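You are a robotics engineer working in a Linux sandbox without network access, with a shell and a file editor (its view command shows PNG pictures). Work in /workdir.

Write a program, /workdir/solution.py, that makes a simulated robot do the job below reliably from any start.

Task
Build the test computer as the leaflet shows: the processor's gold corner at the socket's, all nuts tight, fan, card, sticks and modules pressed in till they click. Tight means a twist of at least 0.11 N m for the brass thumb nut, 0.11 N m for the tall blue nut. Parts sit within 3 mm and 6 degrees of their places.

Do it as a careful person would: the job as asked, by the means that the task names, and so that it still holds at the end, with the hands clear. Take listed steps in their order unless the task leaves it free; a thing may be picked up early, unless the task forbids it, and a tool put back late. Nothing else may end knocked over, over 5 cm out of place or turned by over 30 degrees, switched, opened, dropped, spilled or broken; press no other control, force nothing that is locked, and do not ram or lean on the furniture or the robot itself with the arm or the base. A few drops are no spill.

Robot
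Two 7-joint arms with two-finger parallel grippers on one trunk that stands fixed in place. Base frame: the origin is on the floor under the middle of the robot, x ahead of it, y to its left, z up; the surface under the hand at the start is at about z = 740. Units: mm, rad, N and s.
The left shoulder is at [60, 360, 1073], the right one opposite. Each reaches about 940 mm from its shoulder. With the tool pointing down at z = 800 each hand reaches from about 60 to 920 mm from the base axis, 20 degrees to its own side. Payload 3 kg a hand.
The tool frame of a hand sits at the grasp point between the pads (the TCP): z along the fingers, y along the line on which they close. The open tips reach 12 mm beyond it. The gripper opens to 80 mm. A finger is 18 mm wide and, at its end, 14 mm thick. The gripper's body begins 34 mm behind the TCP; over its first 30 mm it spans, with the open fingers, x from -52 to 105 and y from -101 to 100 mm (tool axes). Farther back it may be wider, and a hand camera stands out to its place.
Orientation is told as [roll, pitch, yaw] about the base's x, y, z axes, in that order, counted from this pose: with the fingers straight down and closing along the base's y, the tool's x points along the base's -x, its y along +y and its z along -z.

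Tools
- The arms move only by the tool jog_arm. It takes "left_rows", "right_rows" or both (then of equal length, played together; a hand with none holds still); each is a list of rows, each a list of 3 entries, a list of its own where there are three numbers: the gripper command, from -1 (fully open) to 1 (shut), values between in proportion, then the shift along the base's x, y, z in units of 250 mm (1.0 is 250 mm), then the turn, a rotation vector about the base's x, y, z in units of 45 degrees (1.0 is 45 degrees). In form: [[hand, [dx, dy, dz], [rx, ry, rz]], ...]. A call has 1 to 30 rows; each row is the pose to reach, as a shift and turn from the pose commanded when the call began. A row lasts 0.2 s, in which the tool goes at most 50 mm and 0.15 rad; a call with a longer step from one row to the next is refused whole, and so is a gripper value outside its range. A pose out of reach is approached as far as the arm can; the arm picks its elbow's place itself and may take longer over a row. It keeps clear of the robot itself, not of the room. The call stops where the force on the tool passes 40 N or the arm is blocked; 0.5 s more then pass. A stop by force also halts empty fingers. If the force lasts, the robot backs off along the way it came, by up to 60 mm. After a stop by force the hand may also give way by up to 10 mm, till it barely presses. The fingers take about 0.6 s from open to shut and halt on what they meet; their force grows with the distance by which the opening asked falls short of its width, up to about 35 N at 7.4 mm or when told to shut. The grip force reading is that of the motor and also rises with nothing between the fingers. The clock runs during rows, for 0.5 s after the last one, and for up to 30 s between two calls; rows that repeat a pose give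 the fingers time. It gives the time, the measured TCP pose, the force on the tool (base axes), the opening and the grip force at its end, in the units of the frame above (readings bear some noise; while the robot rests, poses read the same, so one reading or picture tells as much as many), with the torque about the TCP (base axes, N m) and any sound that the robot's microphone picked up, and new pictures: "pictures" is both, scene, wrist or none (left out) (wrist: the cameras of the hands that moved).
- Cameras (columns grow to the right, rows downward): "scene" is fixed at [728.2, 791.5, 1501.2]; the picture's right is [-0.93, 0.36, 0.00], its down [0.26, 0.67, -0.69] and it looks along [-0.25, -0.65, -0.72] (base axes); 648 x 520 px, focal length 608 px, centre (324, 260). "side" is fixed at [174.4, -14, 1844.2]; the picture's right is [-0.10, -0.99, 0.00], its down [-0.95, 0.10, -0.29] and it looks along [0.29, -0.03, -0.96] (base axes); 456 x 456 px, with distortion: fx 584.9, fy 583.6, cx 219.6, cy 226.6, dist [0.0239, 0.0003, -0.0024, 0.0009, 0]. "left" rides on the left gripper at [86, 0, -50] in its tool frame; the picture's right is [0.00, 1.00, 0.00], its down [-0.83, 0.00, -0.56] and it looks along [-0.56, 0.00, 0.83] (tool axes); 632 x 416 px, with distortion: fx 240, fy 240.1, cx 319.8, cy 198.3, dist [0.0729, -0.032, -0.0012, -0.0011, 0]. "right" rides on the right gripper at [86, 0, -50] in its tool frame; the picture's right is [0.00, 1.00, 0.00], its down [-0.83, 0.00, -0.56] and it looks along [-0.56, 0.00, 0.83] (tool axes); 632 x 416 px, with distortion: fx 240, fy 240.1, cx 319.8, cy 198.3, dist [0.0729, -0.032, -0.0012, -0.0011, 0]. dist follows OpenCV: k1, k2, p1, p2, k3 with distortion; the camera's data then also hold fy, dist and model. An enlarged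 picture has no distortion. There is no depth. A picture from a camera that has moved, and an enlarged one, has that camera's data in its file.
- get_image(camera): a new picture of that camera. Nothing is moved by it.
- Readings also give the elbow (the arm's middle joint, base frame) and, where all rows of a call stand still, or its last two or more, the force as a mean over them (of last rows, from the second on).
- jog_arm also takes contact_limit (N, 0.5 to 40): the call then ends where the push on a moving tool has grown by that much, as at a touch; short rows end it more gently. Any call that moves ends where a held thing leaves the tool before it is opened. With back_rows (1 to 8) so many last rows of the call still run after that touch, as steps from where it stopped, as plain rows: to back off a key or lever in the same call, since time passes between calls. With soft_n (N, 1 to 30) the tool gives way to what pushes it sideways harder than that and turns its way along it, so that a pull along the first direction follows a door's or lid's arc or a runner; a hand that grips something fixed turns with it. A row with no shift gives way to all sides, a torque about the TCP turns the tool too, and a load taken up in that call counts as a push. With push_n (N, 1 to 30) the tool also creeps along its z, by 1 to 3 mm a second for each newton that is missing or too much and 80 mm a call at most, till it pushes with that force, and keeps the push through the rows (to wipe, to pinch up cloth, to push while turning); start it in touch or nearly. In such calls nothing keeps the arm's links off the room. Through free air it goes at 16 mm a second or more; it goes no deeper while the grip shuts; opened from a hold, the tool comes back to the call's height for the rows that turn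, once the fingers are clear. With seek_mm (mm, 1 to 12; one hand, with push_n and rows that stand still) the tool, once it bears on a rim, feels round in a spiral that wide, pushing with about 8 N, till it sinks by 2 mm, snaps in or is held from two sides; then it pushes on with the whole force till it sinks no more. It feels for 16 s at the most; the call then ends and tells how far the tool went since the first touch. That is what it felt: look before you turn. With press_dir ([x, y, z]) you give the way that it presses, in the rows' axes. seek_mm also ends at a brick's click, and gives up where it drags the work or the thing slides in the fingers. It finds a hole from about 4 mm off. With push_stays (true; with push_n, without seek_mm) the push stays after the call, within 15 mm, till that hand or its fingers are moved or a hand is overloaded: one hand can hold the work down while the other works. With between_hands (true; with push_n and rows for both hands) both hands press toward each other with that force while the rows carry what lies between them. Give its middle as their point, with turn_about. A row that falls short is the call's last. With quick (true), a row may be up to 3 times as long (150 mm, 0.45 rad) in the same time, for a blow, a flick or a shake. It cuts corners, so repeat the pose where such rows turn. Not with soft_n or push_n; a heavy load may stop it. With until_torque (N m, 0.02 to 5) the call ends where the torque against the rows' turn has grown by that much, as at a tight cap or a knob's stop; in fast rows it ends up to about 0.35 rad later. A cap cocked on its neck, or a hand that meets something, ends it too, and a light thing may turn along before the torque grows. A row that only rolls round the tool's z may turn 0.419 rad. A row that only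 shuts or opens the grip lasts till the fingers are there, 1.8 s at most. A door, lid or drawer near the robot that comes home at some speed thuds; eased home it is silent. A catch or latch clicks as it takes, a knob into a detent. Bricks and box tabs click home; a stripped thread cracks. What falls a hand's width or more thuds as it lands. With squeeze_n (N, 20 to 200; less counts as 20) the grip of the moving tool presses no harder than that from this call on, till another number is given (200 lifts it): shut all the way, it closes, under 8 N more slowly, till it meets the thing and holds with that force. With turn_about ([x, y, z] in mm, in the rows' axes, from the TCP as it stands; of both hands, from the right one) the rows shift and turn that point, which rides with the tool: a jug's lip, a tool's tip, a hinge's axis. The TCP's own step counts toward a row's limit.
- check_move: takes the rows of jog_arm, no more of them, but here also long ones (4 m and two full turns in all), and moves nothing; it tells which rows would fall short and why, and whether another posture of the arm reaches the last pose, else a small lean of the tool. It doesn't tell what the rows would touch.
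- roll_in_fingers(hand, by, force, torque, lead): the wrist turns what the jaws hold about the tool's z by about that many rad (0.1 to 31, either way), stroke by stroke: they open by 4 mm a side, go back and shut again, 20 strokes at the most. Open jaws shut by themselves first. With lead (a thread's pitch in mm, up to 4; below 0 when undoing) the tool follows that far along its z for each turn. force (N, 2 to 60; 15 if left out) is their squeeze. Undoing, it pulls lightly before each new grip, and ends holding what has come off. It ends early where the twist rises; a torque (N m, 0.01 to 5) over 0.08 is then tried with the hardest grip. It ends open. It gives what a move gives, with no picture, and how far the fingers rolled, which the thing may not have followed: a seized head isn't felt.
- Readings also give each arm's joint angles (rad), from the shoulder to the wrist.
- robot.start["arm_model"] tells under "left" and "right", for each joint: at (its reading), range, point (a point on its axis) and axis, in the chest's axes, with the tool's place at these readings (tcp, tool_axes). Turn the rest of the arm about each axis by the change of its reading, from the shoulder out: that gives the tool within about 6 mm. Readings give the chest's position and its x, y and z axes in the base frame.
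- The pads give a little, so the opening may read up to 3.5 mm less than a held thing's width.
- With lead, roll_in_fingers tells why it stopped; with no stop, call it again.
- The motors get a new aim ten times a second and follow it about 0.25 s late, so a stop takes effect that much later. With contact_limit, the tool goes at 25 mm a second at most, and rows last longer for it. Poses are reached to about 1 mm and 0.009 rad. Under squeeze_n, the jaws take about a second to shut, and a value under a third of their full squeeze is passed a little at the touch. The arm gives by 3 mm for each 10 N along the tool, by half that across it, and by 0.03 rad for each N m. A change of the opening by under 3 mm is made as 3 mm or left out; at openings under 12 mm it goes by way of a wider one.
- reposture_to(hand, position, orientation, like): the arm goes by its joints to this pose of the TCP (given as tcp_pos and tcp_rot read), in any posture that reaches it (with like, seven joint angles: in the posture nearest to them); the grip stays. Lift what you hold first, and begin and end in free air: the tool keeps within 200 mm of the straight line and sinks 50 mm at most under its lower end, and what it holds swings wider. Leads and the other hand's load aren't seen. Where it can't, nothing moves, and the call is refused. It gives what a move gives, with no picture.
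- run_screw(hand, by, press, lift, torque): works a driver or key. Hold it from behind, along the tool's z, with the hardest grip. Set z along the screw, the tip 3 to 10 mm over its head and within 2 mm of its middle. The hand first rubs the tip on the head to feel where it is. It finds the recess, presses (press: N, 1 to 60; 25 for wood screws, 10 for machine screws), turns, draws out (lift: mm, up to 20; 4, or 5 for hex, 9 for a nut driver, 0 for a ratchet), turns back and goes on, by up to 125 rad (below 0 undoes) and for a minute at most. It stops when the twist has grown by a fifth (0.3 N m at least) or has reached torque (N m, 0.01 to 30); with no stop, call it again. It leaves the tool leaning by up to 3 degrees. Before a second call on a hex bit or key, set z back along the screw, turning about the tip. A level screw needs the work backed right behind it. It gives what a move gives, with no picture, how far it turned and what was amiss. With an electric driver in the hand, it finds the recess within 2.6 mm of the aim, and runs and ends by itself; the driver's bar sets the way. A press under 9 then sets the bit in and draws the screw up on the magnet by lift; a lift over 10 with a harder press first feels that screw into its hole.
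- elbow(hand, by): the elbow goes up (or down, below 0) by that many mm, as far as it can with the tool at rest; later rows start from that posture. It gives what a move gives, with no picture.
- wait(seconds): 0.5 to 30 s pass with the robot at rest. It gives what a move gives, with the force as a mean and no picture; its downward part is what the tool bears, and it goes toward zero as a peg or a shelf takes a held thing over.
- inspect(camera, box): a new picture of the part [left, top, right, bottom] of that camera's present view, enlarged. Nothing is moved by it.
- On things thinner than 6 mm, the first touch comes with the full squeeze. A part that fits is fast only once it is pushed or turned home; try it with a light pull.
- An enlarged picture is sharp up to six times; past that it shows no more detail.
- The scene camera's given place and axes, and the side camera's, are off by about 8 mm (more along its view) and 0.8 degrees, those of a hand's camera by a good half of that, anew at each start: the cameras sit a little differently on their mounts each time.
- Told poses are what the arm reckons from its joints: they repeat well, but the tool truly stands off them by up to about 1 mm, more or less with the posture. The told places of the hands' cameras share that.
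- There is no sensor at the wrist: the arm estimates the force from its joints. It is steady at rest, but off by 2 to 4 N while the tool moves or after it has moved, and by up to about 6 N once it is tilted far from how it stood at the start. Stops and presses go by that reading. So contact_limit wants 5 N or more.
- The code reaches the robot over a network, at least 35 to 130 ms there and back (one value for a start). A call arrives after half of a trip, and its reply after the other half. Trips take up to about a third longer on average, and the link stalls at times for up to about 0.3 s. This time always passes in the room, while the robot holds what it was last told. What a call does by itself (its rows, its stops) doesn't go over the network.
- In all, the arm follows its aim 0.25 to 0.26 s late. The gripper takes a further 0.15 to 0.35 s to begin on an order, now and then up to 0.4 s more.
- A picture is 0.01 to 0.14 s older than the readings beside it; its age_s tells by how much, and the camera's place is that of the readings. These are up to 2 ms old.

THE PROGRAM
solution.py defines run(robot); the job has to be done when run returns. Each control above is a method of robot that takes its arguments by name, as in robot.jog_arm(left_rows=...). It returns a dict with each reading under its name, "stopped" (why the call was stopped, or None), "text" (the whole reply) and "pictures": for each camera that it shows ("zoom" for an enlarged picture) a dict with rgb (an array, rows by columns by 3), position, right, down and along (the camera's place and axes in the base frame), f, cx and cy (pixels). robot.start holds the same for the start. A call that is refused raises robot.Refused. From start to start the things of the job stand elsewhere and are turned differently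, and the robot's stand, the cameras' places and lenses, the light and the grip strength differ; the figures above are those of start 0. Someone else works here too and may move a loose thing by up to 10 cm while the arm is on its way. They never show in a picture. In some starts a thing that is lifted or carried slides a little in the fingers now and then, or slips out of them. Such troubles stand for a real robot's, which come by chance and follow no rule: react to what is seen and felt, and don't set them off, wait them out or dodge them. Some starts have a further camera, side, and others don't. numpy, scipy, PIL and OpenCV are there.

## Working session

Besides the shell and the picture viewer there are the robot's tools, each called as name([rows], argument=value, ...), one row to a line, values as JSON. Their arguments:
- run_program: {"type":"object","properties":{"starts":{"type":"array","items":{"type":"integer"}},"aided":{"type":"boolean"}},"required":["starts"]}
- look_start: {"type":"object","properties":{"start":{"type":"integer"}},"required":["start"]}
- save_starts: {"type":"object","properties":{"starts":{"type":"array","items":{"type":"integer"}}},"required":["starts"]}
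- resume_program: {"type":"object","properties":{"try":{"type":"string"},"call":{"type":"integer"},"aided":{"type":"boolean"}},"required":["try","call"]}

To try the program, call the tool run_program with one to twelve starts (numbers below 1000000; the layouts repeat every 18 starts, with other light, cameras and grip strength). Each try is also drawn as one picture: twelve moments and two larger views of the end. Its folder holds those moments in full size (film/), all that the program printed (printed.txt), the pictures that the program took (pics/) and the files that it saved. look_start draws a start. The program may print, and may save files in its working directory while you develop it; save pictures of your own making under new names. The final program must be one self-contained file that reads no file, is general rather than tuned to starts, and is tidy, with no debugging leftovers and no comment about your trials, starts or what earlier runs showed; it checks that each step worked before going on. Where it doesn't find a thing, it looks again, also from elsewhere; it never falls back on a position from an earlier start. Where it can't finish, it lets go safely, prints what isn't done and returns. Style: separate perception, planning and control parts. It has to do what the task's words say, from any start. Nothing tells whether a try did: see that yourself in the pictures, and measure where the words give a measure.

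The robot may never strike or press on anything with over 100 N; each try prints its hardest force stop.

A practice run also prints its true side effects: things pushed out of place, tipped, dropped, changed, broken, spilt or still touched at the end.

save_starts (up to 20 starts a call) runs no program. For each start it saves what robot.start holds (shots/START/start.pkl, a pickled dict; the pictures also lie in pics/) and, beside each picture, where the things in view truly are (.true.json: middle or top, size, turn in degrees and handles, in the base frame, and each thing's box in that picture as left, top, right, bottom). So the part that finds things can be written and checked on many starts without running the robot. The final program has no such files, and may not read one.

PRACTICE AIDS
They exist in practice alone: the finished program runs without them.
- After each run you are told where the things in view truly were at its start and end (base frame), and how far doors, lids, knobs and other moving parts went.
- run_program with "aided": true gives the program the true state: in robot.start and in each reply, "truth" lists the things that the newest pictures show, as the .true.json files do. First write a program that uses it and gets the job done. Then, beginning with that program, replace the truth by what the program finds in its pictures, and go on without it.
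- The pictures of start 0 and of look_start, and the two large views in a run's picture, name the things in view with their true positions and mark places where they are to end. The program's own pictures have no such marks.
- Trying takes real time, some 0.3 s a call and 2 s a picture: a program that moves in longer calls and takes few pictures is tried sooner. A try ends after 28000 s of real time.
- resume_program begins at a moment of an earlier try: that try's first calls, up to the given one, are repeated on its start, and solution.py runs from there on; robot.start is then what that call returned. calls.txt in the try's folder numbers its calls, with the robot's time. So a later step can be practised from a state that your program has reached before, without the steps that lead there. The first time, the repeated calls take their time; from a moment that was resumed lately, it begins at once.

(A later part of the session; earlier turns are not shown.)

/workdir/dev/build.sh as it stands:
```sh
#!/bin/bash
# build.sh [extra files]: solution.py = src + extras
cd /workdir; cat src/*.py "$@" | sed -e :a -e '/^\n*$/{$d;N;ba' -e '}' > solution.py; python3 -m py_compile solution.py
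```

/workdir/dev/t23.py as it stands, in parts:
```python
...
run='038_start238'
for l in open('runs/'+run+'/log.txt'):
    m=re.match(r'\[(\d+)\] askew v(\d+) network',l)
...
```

```bash
cd /workdir; grep -H "left the tool" runs/025_*/log.txt runs/028_*/log.txt runs/029_*/log.txt runs/030_*/log.txt runs/03[2-6]_*/log.txt runs/038_*/log.txt runs/041_*/log.txt 2>/dev/null | sed 's/runs\///; s/\/log.txt//; s/| F.* w / w /' | cut -c1-170; grep -c . runs/037_*/printed.txt | tr '\n' ' '; grep -H slipped runs/037_*/printed.txt runs/025_*/printed.txt; grep -n "def passing" -B2 -A42 src/44_plan.py; grep -n "def route" -A62 src/44_plan.py
```

```text
025_start102:[113] l  26r g0  > 611.4 290.3 846.7 | 0.1 0.7 -13.4  w 0.0 E 327 1335 row 3: the held thing left the tool
025_start102:[465] r  13r g0  > 508.4 -359.8 835.4 | -0.2 0.1 101.1  w 27.1 E -337 1367 row 2: the held thing left the tool
025_start105:[266] r  13r g0  > 544.5 23.4 850.4 | 0.2 0.0 69.1  w 0.0 E -247 1305 row 5: the held thing left the tool
025_start98:[118] l  11r g0  > 586.1 236.0 830.0 | -0.1 4.0 -27.4  w 0.0 E 316 1331 row 7: the held thing left the tool
028_start151:[409] r  4r g0  > 529.4 -258.9 784.2 | 0.0 0.2 6.1  w 0.0 E -310 1332 row 4: the held thing left the tool
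028_start151:[434] r  10r g0  > 574.3 -87.9 842.1 | -0.1 0.2 179.2  w 0.0 E -296 1319 row 10: the held thing left the tool
028_start161:[160] l  23r g0  > 651.1 321.1 842.7 | 4.3 -2.7 -93.0  w 0.0 E 382 1319 row 8: the held thing left the tool
028_start161:[475] r  11r g0  > 665.5 -0.0 864.1 | -0.1 0.2 89.3  w 0.0 E -258 1252 row 11: the held thing left the tool
028_start161:[882] r  4r g0  > 567.4 -420.0 770.2 | -0.2 -6.0 -26.9  w 41.1 E -335 1311 row 4: the held thing left the tool
029_start165:[264] r  19r g0  > 457.3 22.3 845.2 | 0.1 -0.4 116.4  w 0.0 E -266 1332 row 6: the held thing left the tool
029_start175:[681] r  17r g0  > 608.6 -253.9 878.3 | -0.3 4.4 -0.7  w 0.0 E -321 1342 heard: thud | row 8: the held thing left the tool
030_start180:[277] l  4r g0  > 469.7 184.5 768.8 | 0.1 -0.1 -90.1  w 0.0 E 330 1330 row 4: the held thing left the tool
030_start180:[303] l  18r g0  > 471.0 183.5 845.8 | 0.0 -0.1 -0.5  w 0.0 E 329 1372 row 4: the held thing left the tool
030_start180:[330] r  18r g0  > 487.6 163.0 846.8 | 0.1 -0.2 168.9  w 0.0 E -206 1258 row 5: the held thing left the tool
030_start180:[713] l  23r g0  > 433.5 -138.3 849.9 | 0.2 -8.2 -24.7  w 14.4 E 182 1312 row 3: the held thing left the tool
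030_start180:[920] r  13r g0  > 496.0 -194.8 880.2 | 8.4 -8.0 23.8  w 0.0 E -328 1381 row 7: the held thing left the tool
030_start181:[75] l  12r g0  > 666.0 99.0 834.7 | -0.2 0.1 -119.0  w 0.0 E 311 1268 row 10: the held thing left the tool
030_start181:[701] r  4r g0  > 592.9 -258.1 774.5 | 0.1 0.1 99.8  w 23.7 E -357 1301 stops so far: 1, the hardest at 40 N | row 4: the held thing left the tool
030_start185:[180] l  25r g0  > 585.2 229.4 834.1 | -0.1 0.1 -51.4  w 0.0 E 343 1334 row 20: the held thing left the tool
030_start185:[1025] r  20r g0  > 465.8 -270.5 1019.1 | 3.5 -42.5 84.2  w 0.0 E -365 1399 heard: thud | stops so far: 2, the hardest at 40 N | row 20: the held thing left 
033_start185:[257] r  10r g0  > 520.2 -323.8 825.0 | 0.1 3.6 -0.1  w 39.2 E -340 1358 row 8: the held thing left the tool
034_start112:[48] r  15r g0  > 520.1 133.6 875.1 | -0.1 -0.2 101.6  w 0.0 E -214 1278 heard: thud | stops so far: 3 | row 7: the held thing left the tool
036_start198:[137] l  25r g0  > 571.4 393.7 843.2 | -3.8 -0.2 -52.5  w 0.0 E 390 1348 row 4: the held thing left the tool
036_start198:[778] r  17r g0  > 603.0 -223.5 880.2 | -0.1 0.1 -3.1  w 0.0 E -323 1347 stops so far: 1, the hardest at 40 N | row 8: the held thing left the tool
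036_start202:[165] l  18r g0  > 688.3 354.8 828.1 | 0.1 0.2 -104.0  w 0.0 E 394 1289 row 3: the held thing left the tool
036_start202:[596] r  13r g0  > 724.7 -336.5 844.1 | 0.1 -0.1 90.1  w 0.0 E -402 1271 row 2: the held thing left the tool
036_start202:[728] r  4r g0  > 672.6 -240.3 807.2 | 0.2 -0.1 90.6  w 0.0 E -356 1279 row 4: the held thing left the tool
036_start206:[207] l  12r g0  > 629.0 -48.9 849.2 | 0.1 -7.8 -17.6  w 0.0 E 185 1265 row 5: the held thing left the tool
036_start206:[398] l  26r g0  > 601.4 -84.1 832.1 | 0.1 -0.1 167.0  w 0.0 E 247 1228 row 3: the held thing left the tool
036_start206:[666] r  17r g0  > 680.6 -233.2 868.2 | -0.3 0.2 26.2  w 0.0 E -290 1305 heard: thud | row 8: the held thing left the tool
036_start206:[713] r  13r g0  > 771.5 -261.6 861.8 | -0.1 0.1 89.3  w 0.0 E -328 1244 row 7: the held thing left the tool
036_start206:[865] r  12r g0  > 669.5 -457.4 840.1 | 0.5 3.5 79.2  w 0.0 E -410 1302 row 4: the held thing left the tool
038_start229:[548] r  12r g0  > 564.6 -335.4 867.0 | 0.2 0.1 106.3  w 12.2 E -364 1362 row 5: the held thing left the tool
038_start229:[727] r  27r g0  > 609.3 -365.9 893.3 | 7.4 -6.6 53.7  w 38.1 E -389 1352 row 10: the held thing left the tool
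038_start233:[154] l  9r g0  > 591.5 159.0 838.0 | -0.3 4.3 -94.4  w 0.0 E 320 1322 row 9: the held thing left the tool
038_start233:[408] l  10r g0  > 553.9 92.7 827.5 | 0.0 0.0 -14.9  w 0.0 E 262 1325 row 3: the held thing left the tool
038_start233:[437] l  22r g0  > 672.1 454.5 787.0 | 0.0 10.2 -90.3  w 0.0 E 343 1271 row 22: the held thing left the tool
038_start234:[99] l  9r g0  > 642.8 166.0 834.6 | -0.1 4.3 -40.1  w 0.0 E 300 1296 row 8: the held thing left the tool
038_start234:[520] r  10r g0  > 578.7 -140.3 845.8 | 0.0 0.0 -0.1  w 0.0 E -264 1331 row 4: the held thing left the tool
038_start234:[546] r  20r g0  > 574.7 -131.0 831.1 | -0.3 -0.1 101.3  w 0.0 E -290 1325 row 4: the held thing left the tool
038_start234:[854] r  12r g0  > 496.7 50.5 897.0 | -13.9 -8.3 50.4  w 0.0 E -231 1343 stops so far: 1, the hardest at 42 N | row 8: the held thing left the tool
038_start237:[711] l  23r g0  > 480.8 254.2 962.5 | -25.1 -24.9 -42.6  w 22.8 E 353 1398 heard: thud | row 16: the held thing left the tool
038_start238:[184] r  12r g0  > 511.4 39.4 850.2 | 0.0 0.2 30.2  w 0.0 E -240 1313 row 3: the held thing left the tool
038_start238:[654] r  13r g0  > 724.8 -153.0 899.0 | 0.0 -4.3 -0.6  w 0.0 E -263 1284 row 3: the held thing left the tool
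041_start241:[732] l  17r g0  > 540.4 122.3 1001.7 | -12.7 -19.9 -57.0  w 0.0 E 329 1389 heard: thud | row 5: the held thing left the tool
041_start242:[666] r  8r g0  > 569.0 -150.6 787.7 | -8.5 1.8 29.6  w 0.0 E -272 1307 stops so far: 2, the hardest at 40 N | row 8: the held thing left the tool
041_start242:[1080] r  12r g0  > 611.3 -335.1 946.2 | 2.0 -15.4 84.9  w 0.0 E -384 1367 heard: thud | stops so far: 2, the hardest at 40 N | row 9: the held thing left th
041_start244:[800] r  28r g0  > 781.6 -547.6 869.5 | -0.1 -2.1 3.4  w 0.0 E -429 1226 row 5: the held thing left the tool
runs/037_start215/printed.txt:1 runs/037_start216/printed.txt:5 runs/037_start217/printed.txt:1 runs/037_start218/printed.txt:1 runs/037_start219/printed.txt:2 runs/037_start220/printed.txt:3 runs/037_start221/printed.txt:3 runs/037_start222/printed.txt:1 runs/037_start223/printed.txt:2 runs/037_start224/printed.txt:14 runs/037_start225/printed.txt:2 runs/037_start226/printed.txt:1 runs/037_start216/printed.txt:Trouble: the brass nut slipped out of the fingers.
runs/037_start224/printed.txt:Trouble: the blue nut slipped out of the fingers.
runs/025_start102/printed.txt:Trouble: the mainboard slipped out of the fingers.
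runs/025_start102/printed.txt:Trouble: the heat sink slipped out of the fingers.
runs/025_start105/printed.txt:Trouble: the brass nut slipped out of the fingers.
runs/025_start98/printed.txt:Trouble: the spacer slipped out of the fingers.
308-        return cheapest(options, None)
309-
310:    def passing(self, thing, start, goal, place):
311-        """A transfer in which one hand takes a part as it lies and the other one brings it to its goal."""
312-        pairs = itertools.product(self.takings(thing.kind, start), self.takings(thing.kind, goal))
313-        best = NO_TRANSFER
314-        for (cost, giving, pick), (more, taking, put) in sorted(pairs, key=lambda pair: pair[0][0] + pair[1][0]):
315-            across = -0.85 < giving.tool[:3, 2] @ taking.tool[:3, 2] < 0.5
316-            if cost + more + 6 < best.cost and pick.side != put.side and across and giving.clears(taking):
317-                handover = self.meeting(pick.side, giving, taking)
318-                if cost + more + handover.cost < best.cost:
319-                    best = Transfer(cost + more + handover.cost, thing, giving, pick, put, place, handover)
320-        return best
321-
322-    def conveyance(self, thing, start, goal, place=None, limit=np.inf):
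323-        """The best transfer by one hand; a keyed part that has fallen over is rather stood up with both."""
324-        passing = self.passing(thing, start, goal, place) if thing.kind in KEYED and start[2, 2] < 0.9 else NO_TRANSFER
325-        return passing if passing.cost < limit else self.transfer(thing, start, goal, place, limit)
326-
327-    def detour(self, thing, goal, wish, later=None):
328-        """A transfer to a free spot from which the part can go on to its goal, if it has one.
329-
330-        later is the setting in which it will go on, where that is not this one.
331-        """
332-        kind, later = thing.kind, later or self
333-        takers = self.sides_for(kind, thing.pose)
334-        givers = takers if goal is None else later.sides_for(kind, goal, thing.pose) or later.sides_for(kind, goal)
335-
336-        def cost_of(spot):
337-            return wish(spot) + sum(min(max(0.0, length(spot[:2] - self.arms[side].points[0, :2]) - 620) / 15
338-                                        for side in sides) for sides in (takers, givers))
339-
340-        rests = [(0 if rest[2, 2] > 0.9 else 1 + angle_between(rest[2, :3], thing.pose[2, :3]) / 10, rest)
341-                 for rest in kind.rests if abs(rest[2, 2]) < 0.9 or kind not in KEYED]
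342-        found, tries = [], bool(takers and givers) * (60 if kind in KEYED else 600)
343-        for rank, pose in enumerate(itertools.islice(later.free_poses(thing, cost_of, rests), tries)):
344-            limit = cheapest(found, NO_TRANSFER).cost - 0.03 * rank
345-            second = Transfer(0.0) if goal is None else later.conveyance(thing, pose, goal, limit=limit)
346-            first = self.transfer(thing, thing.pose, pose, limit=limit - second.cost) if second.cost < limit else second
347-            if first.thing:
348-                found.append(first._replace(cost=first.cost + second.cost + 0.03 * rank))
349-            if found and 0.03 * rank > 0.1 * found[-1].cost:
350-                break
351-        return cheapest(found, NO_TRANSFER)
352-
419:    def route(self, side, start, end, points):
420-        """The stops of a move: up as far as the points on the tool need it, across and down.
421-
422-        It may bend away from the leaflet and the walls.
423-        """
424-        routes, (x, y) = [], self.scene.tray[:2, 3]
425-        for rear, right in itertools.product((np.inf, x - 30), (-np.inf, y - 60)):
426-            bends = [placed(pose, (min(pose[0, 3], rear), max(pose[1, 3], right), pose[2, 3]))
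427-                     for pose in (start, end) if pose[0, 3] > rear or pose[1, 3] < right]
428-            if bends or not routes:
429-                routes.append(self.route_through(side, [start, *bends, end], points))
430-        return min(routes, key=lambda route: route[0])[1]
431-
432:    def route_through(self, side, corners, points):
433-        """The cost and the stops of a route that passes over these poses."""
434-        start, end = corners[0], corners[-1]
435-        poses = [start] + [pose for leg in zip(corners, corners[1:]) for pose in self.arms[side].way(*leg, 15)]
436-        shapes = [carry(pose, points) for pose in poses]
437-        floor = TABLE + 70 * (length((end - start)[:2, 3]) > 120)
438-        level = max(pose[2, 3] + max(18 - self.relief.headroom(shape, 11), floor - shape[:, 2].min())
439-                    for pose, shape in zip(poses, shapes))
440-        rooms = [self.relief.wall_room(shape) for shape in shapes]
441-        squeeze = max(0.0, min(25, rooms[0], rooms[-1]) - min(rooms))
442-        stops = [at_height(pose, max(level, pose[2, 3])) for pose in corners]
443-        stops = stops[:1] * 2 * int(level > start[2, 3]) + stops[1:] + [stops[-1], end] * int(level > end[2, 3])
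444-        return level + 30 * len(corners) + 30 * squeeze, [start] + stops
445-
446-    def passage(self, side, joints, start, end, points, loaded):
447-        """A route. Where the arm would fare badly on it, or its posture has drifted, it leads to a
448-        roomy spot first, where the arm takes a fresh posture, and onward from there."""
449-        arm, rate = self.arms[side], functools.partial(self.planner.roughness, side)
450-        stops, posture = self.route(side, start, end, points), arm.posture(end)
451-        roughness, ending = rate(joints, stops)
452-        drifted = abs(ending[2]) > abs(posture[2]) + (1.2 if loaded else 0.6)
453-        near = length((end - start)[:2, 3]) < 40 and length(turn_between(start, end)) < 15
454-        if near or (roughness < 1 and not drifted):
455-            return Passage(stops)
456-        hub = min(self.scene.tray[0, 3] - 30, 600), -30 + 130 * arm.sign, 1010
457-        inward = [self.route(side, start, placed(pose, hub), points) for pose in (arm.levelled(start), start)]
458-        inward = min(inward, key=lambda stops: max(0.9, rate(joints, stops)[0]))
459-        onward = [self.route(side, placed(pose, hub), end, points) for pose in (arm.levelled(end), end)]
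460-        postures = [arm.posture(onward[0][0]), rate(posture, onward[1][::-1])[1]]
461-        rates = [max(0.9, rate(*option)[0]) for option in zip(postures, onward)]
462-        if max(rate(joints, inward)[0], min(rates)) > max(1.0, roughness):
463-            return Passage(stops)
464-        return Passage(inward, postures[np.argmin(rates)], onward[np.argmin(rates)])
465-
466-
467-class Planner:
468-    """Chooses the next transfer, and remembers the poses that did not work out."""
469-
470-    def __init__(self, scene, arms):
471-        self.scene, self.arms = scene, arms
472-        self.fixed = Relief(scene.corner, scene.fixtures)
473-        self.busy_side = 'right'
474-        self.shunned = []
475-
476-    def setting(self, *without, filled=()):
477-        return Setting(self, without, filled)
478-
479-    def elbow_cost(self, elbow_y):
480-        room = elbow_y - self.scene.tray[1, 3] - BENCH_Y[0]
481-        return max(0.0, 170 - room) / 10 if room > ELBOW_ROOM else np.inf
482-
483-    def strain(self, side, tool):
484-        cost, elbow_y = self.arms[side].strain(tool)
485-        return cost + self.elbow_cost(elbow_y)
486-
487-    def roughness(self, side, joints, stops):
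488-        """How badly the arm would fare on a move, where below 1 is well; and its joints at the end."""
489-        arm = self.arms[side]
490-        track = arm.follow(joints, stops)
491-        frames = [arm.forward(joints) for joints in track]
492-        spare = arm.spare(track).min(0)
493-        faults = [(0.45 - spare[[0, 1, 2, 4]].min()) / 0.1, (0.3 - spare.min()) / 0.12,
494-                  np.abs(np.diff(track, axis=0)).max() / 0.35, length((frames[-1][0] - stops[-1])[:3, 3]) / 3,
```

```bash
cd /workdir && echo '{}' > dev/cfg.json && dev/build.sh && python3 dev/lint.py; wc -l solution.py; grep -n -i -E "hook|truth|pickle|open\(|trial|debug" solution.py | head -20; ls runs | tail -5
```

```text
UNUSED def run 2984
UNUSED arg edges_from eye
SIGNATURE .update 2043
2997 solution.py
701:        trials = seeds[random.integers(len(seeds), size=count)] + random.normal(0, spread, (count, len(basis)))
702:        trials = np.vstack([seeds, trials]).astype(np.float32)
703:        columns = np.clip(trials @ rates.T + 24.5, 0, 48).astype(np.int32)
704:        scores = table.ravel()[columns + rows].mean(1) - 0.004 * np.sum(trials ** 2, 1)
705:        seeds = trials[np.argsort(-scores)[:8]]
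901:    trials = []
908:            trials.append((score, index, yaw, period, pose))
910:    for trial in sorted(trials, key=lambda trial: -trial[0]):
911:        rivals = [other for other in best if other[1] == trial[1]]
912:        if len(rivals) < 3 and all(abs(wrap(trial[2] - other[2], trial[3])) > 30 for other in rivals):
913:            best.append(trial)
914:    return [(trial[0], trial[4]) for trial in best[:5] if trial[0] > best[0][0] - 0.15]
975:    def trial(orientation):
983:            fit = max([fit] + [trial(turn(*random.normal(0, spread, 3)) @ fit[1]) for _ in range(14)], key=leading)
986:    trials = [trial(turn(*vector)) for vector in Rotation.random(800, random).as_rotvec(degrees=True)]
987:    return max(map(refined, sorted(trials, key=leading)[-10:]), key=leading)
1154:        """Whether a pose has a part lie partly inside a fixture, so that in truth it must lean on that."""
041_start246
041_start247
041_start248
041_start249
041_start250
```

```bash
cd /workdir && cp solution.py dev/solution_042.py && rm -rf /tmp/src_p8 && cp -r src /tmp/src_p8 && sed -n 1,60p solution.py && sed -n 2930,2997p solution.py; df -h /workdir | tail -1
```

```text
"""Builds the test computer of the leaflet with two arms and their hand cameras.

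The file has these parts, each using only the ones before it:
geometry, the shapes of things, perception, planning, control and the job's steps.
Lengths are in mm and angles in degrees unless a name says otherwise.
"""
import contextlib
import copy
import functools
import itertools
from collections import namedtuple

import cv2
import numpy as np
from scipy.spatial.transform import Rotation


class Trouble(Exception):
    """A step did not work and cannot be mended where it was noticed."""


class Misfit(Trouble):
    """A part was brought to its place but does not go home there."""

    def __init__(self, thing, fault):
        super().__init__(f'the {thing.kind.name} {fault}')
        self.thing = thing


class BuildMoved(Trouble):
    """The frame, with all that is on it, is not where it was last seen."""


# ---------------------------------------------------------------------------
# Geometry
# ---------------------------------------------------------------------------

UP = np.array([0.0, 0.0, 1.0])
STAR = np.vstack([np.eye(3), -np.eye(3)])
DOWNWARD = np.diag([-1.0, 1.0, -1.0, 1.0])


def shift(x=0.0, y=0.0, z=0.0):
    pose = np.eye(4)
    pose[:3, 3] = x, y, z
    return pose


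def turn(x=0.0, y=0.0, z=0.0):
    """The pose of a rotation vector."""
    pose = np.eye(4)
    pose[:3, :3] = Rotation.from_rotvec([x, y, z], degrees=True).as_matrix()
    return pose


def somersault(point):
    """Half a turn about the line along x through a point."""
    return shift(*point) @ turn(x=180) @ shift(*-point)


        for spot in traces if kind not in (FRAME, BOARD) else ():
            if len(tried) < 3 and all(length(spot - other) > 15 + kind.radius / 2 for other in tried):
                tried.append(spot)
                thing = Thing(kind, shift(*spot - kind.middle))
                if self.handling.examine(thing):
                    self.scene.things.append(thing)
                    return True
        return False

    def find(self, kind):
        """Look for a part that has not been seen: by turns under the loose mainboard and all over the bench."""
        self.under_board = not self.under_board
        for board in self.scene.loose(BOARD) if self.under_board else ():
            covered = self.scene.covered(board.pose)
            transfer = self.planner.uncovering(board) if len(covered) else NO_TRANSFER
            if transfer.thing:
                self.scene.expect(kind, covered.mean(0))
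                return self.handling.carry_out(transfer)
        if not self.search(kind):
            raise Trouble(f'no {kind.name} is to be seen')

    def follow(self, lead):
        """Look for a missing part about a spot, from several sides."""
        spot, traces = np.r_[lead.spot[:2], self.scene.support(lead.spot, lead.kind)], []
        for yaw in (0, -70, 70):
            if len(self.scene.of(lead.kind)) < lead.count:
                hand = self.handling.look_at(spot, 270, yaw=yaw)
                for view in self.handling.look_around(hand), hand.view(spot + 60 * STAR):
                    traces += self.scene.traces(view, lead.kind)[:2]
        if len(self.scene.of(lead.kind)) < lead.count:
            self.track_down(lead.kind, sorted(traces, key=lambda trace: length(trace - spot)))

    def recover(self, trouble):
        """Get the hand clear of the work, and draw the lesson from a trouble."""
        hand = self.hands[self.planner.busy_side]
        if hand.position[2] < TABLE + 150:
            hand.go(shift(z=45) @ hand.aim, step=10, contact_limit=15)
        if isinstance(trouble, BuildMoved):
            find_build(self.handling.look_at(self.scene.base.middle, 330), self.scene)
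        if isinstance(trouble, Misfit):
            self.start_over(trouble.thing)

    def start_over(self, thing):
        """A part that fails to go home is examined; the second time it is taken anew, a keyed one turned round."""
        thing.misfits += 1
        thing.place, thing.doubtful = None, thing.misfits % 2 == 1
        if thing.kind in KEYED and not thing.doubtful:
            thing.pose = thing.pose @ turn(z=180)

    def finish(self):
        for hand in self.hands.values():
            self.handling.follow_route(hand, REST_POSES[hand.side])


def run(robot):
    link = Link(robot)
    hands = {side: Hand(link, side) for side in ('left', 'right')}
    undone = [place for places in STEPS for place in places]
    try:
        job = Job(link, hands, get_ready(hands))
        try:
            job.build()
        finally:
            undone = job.open_places(undone)
            job.finish()
    except Trouble as trouble:
        print(f'Stopped: {trouble}.')
    print('Not done: ' + ', '.join(place.kind.name for place in undone) if undone else 'The computer is built.')
/dev/vda        252G   14G   68G  17% /
```

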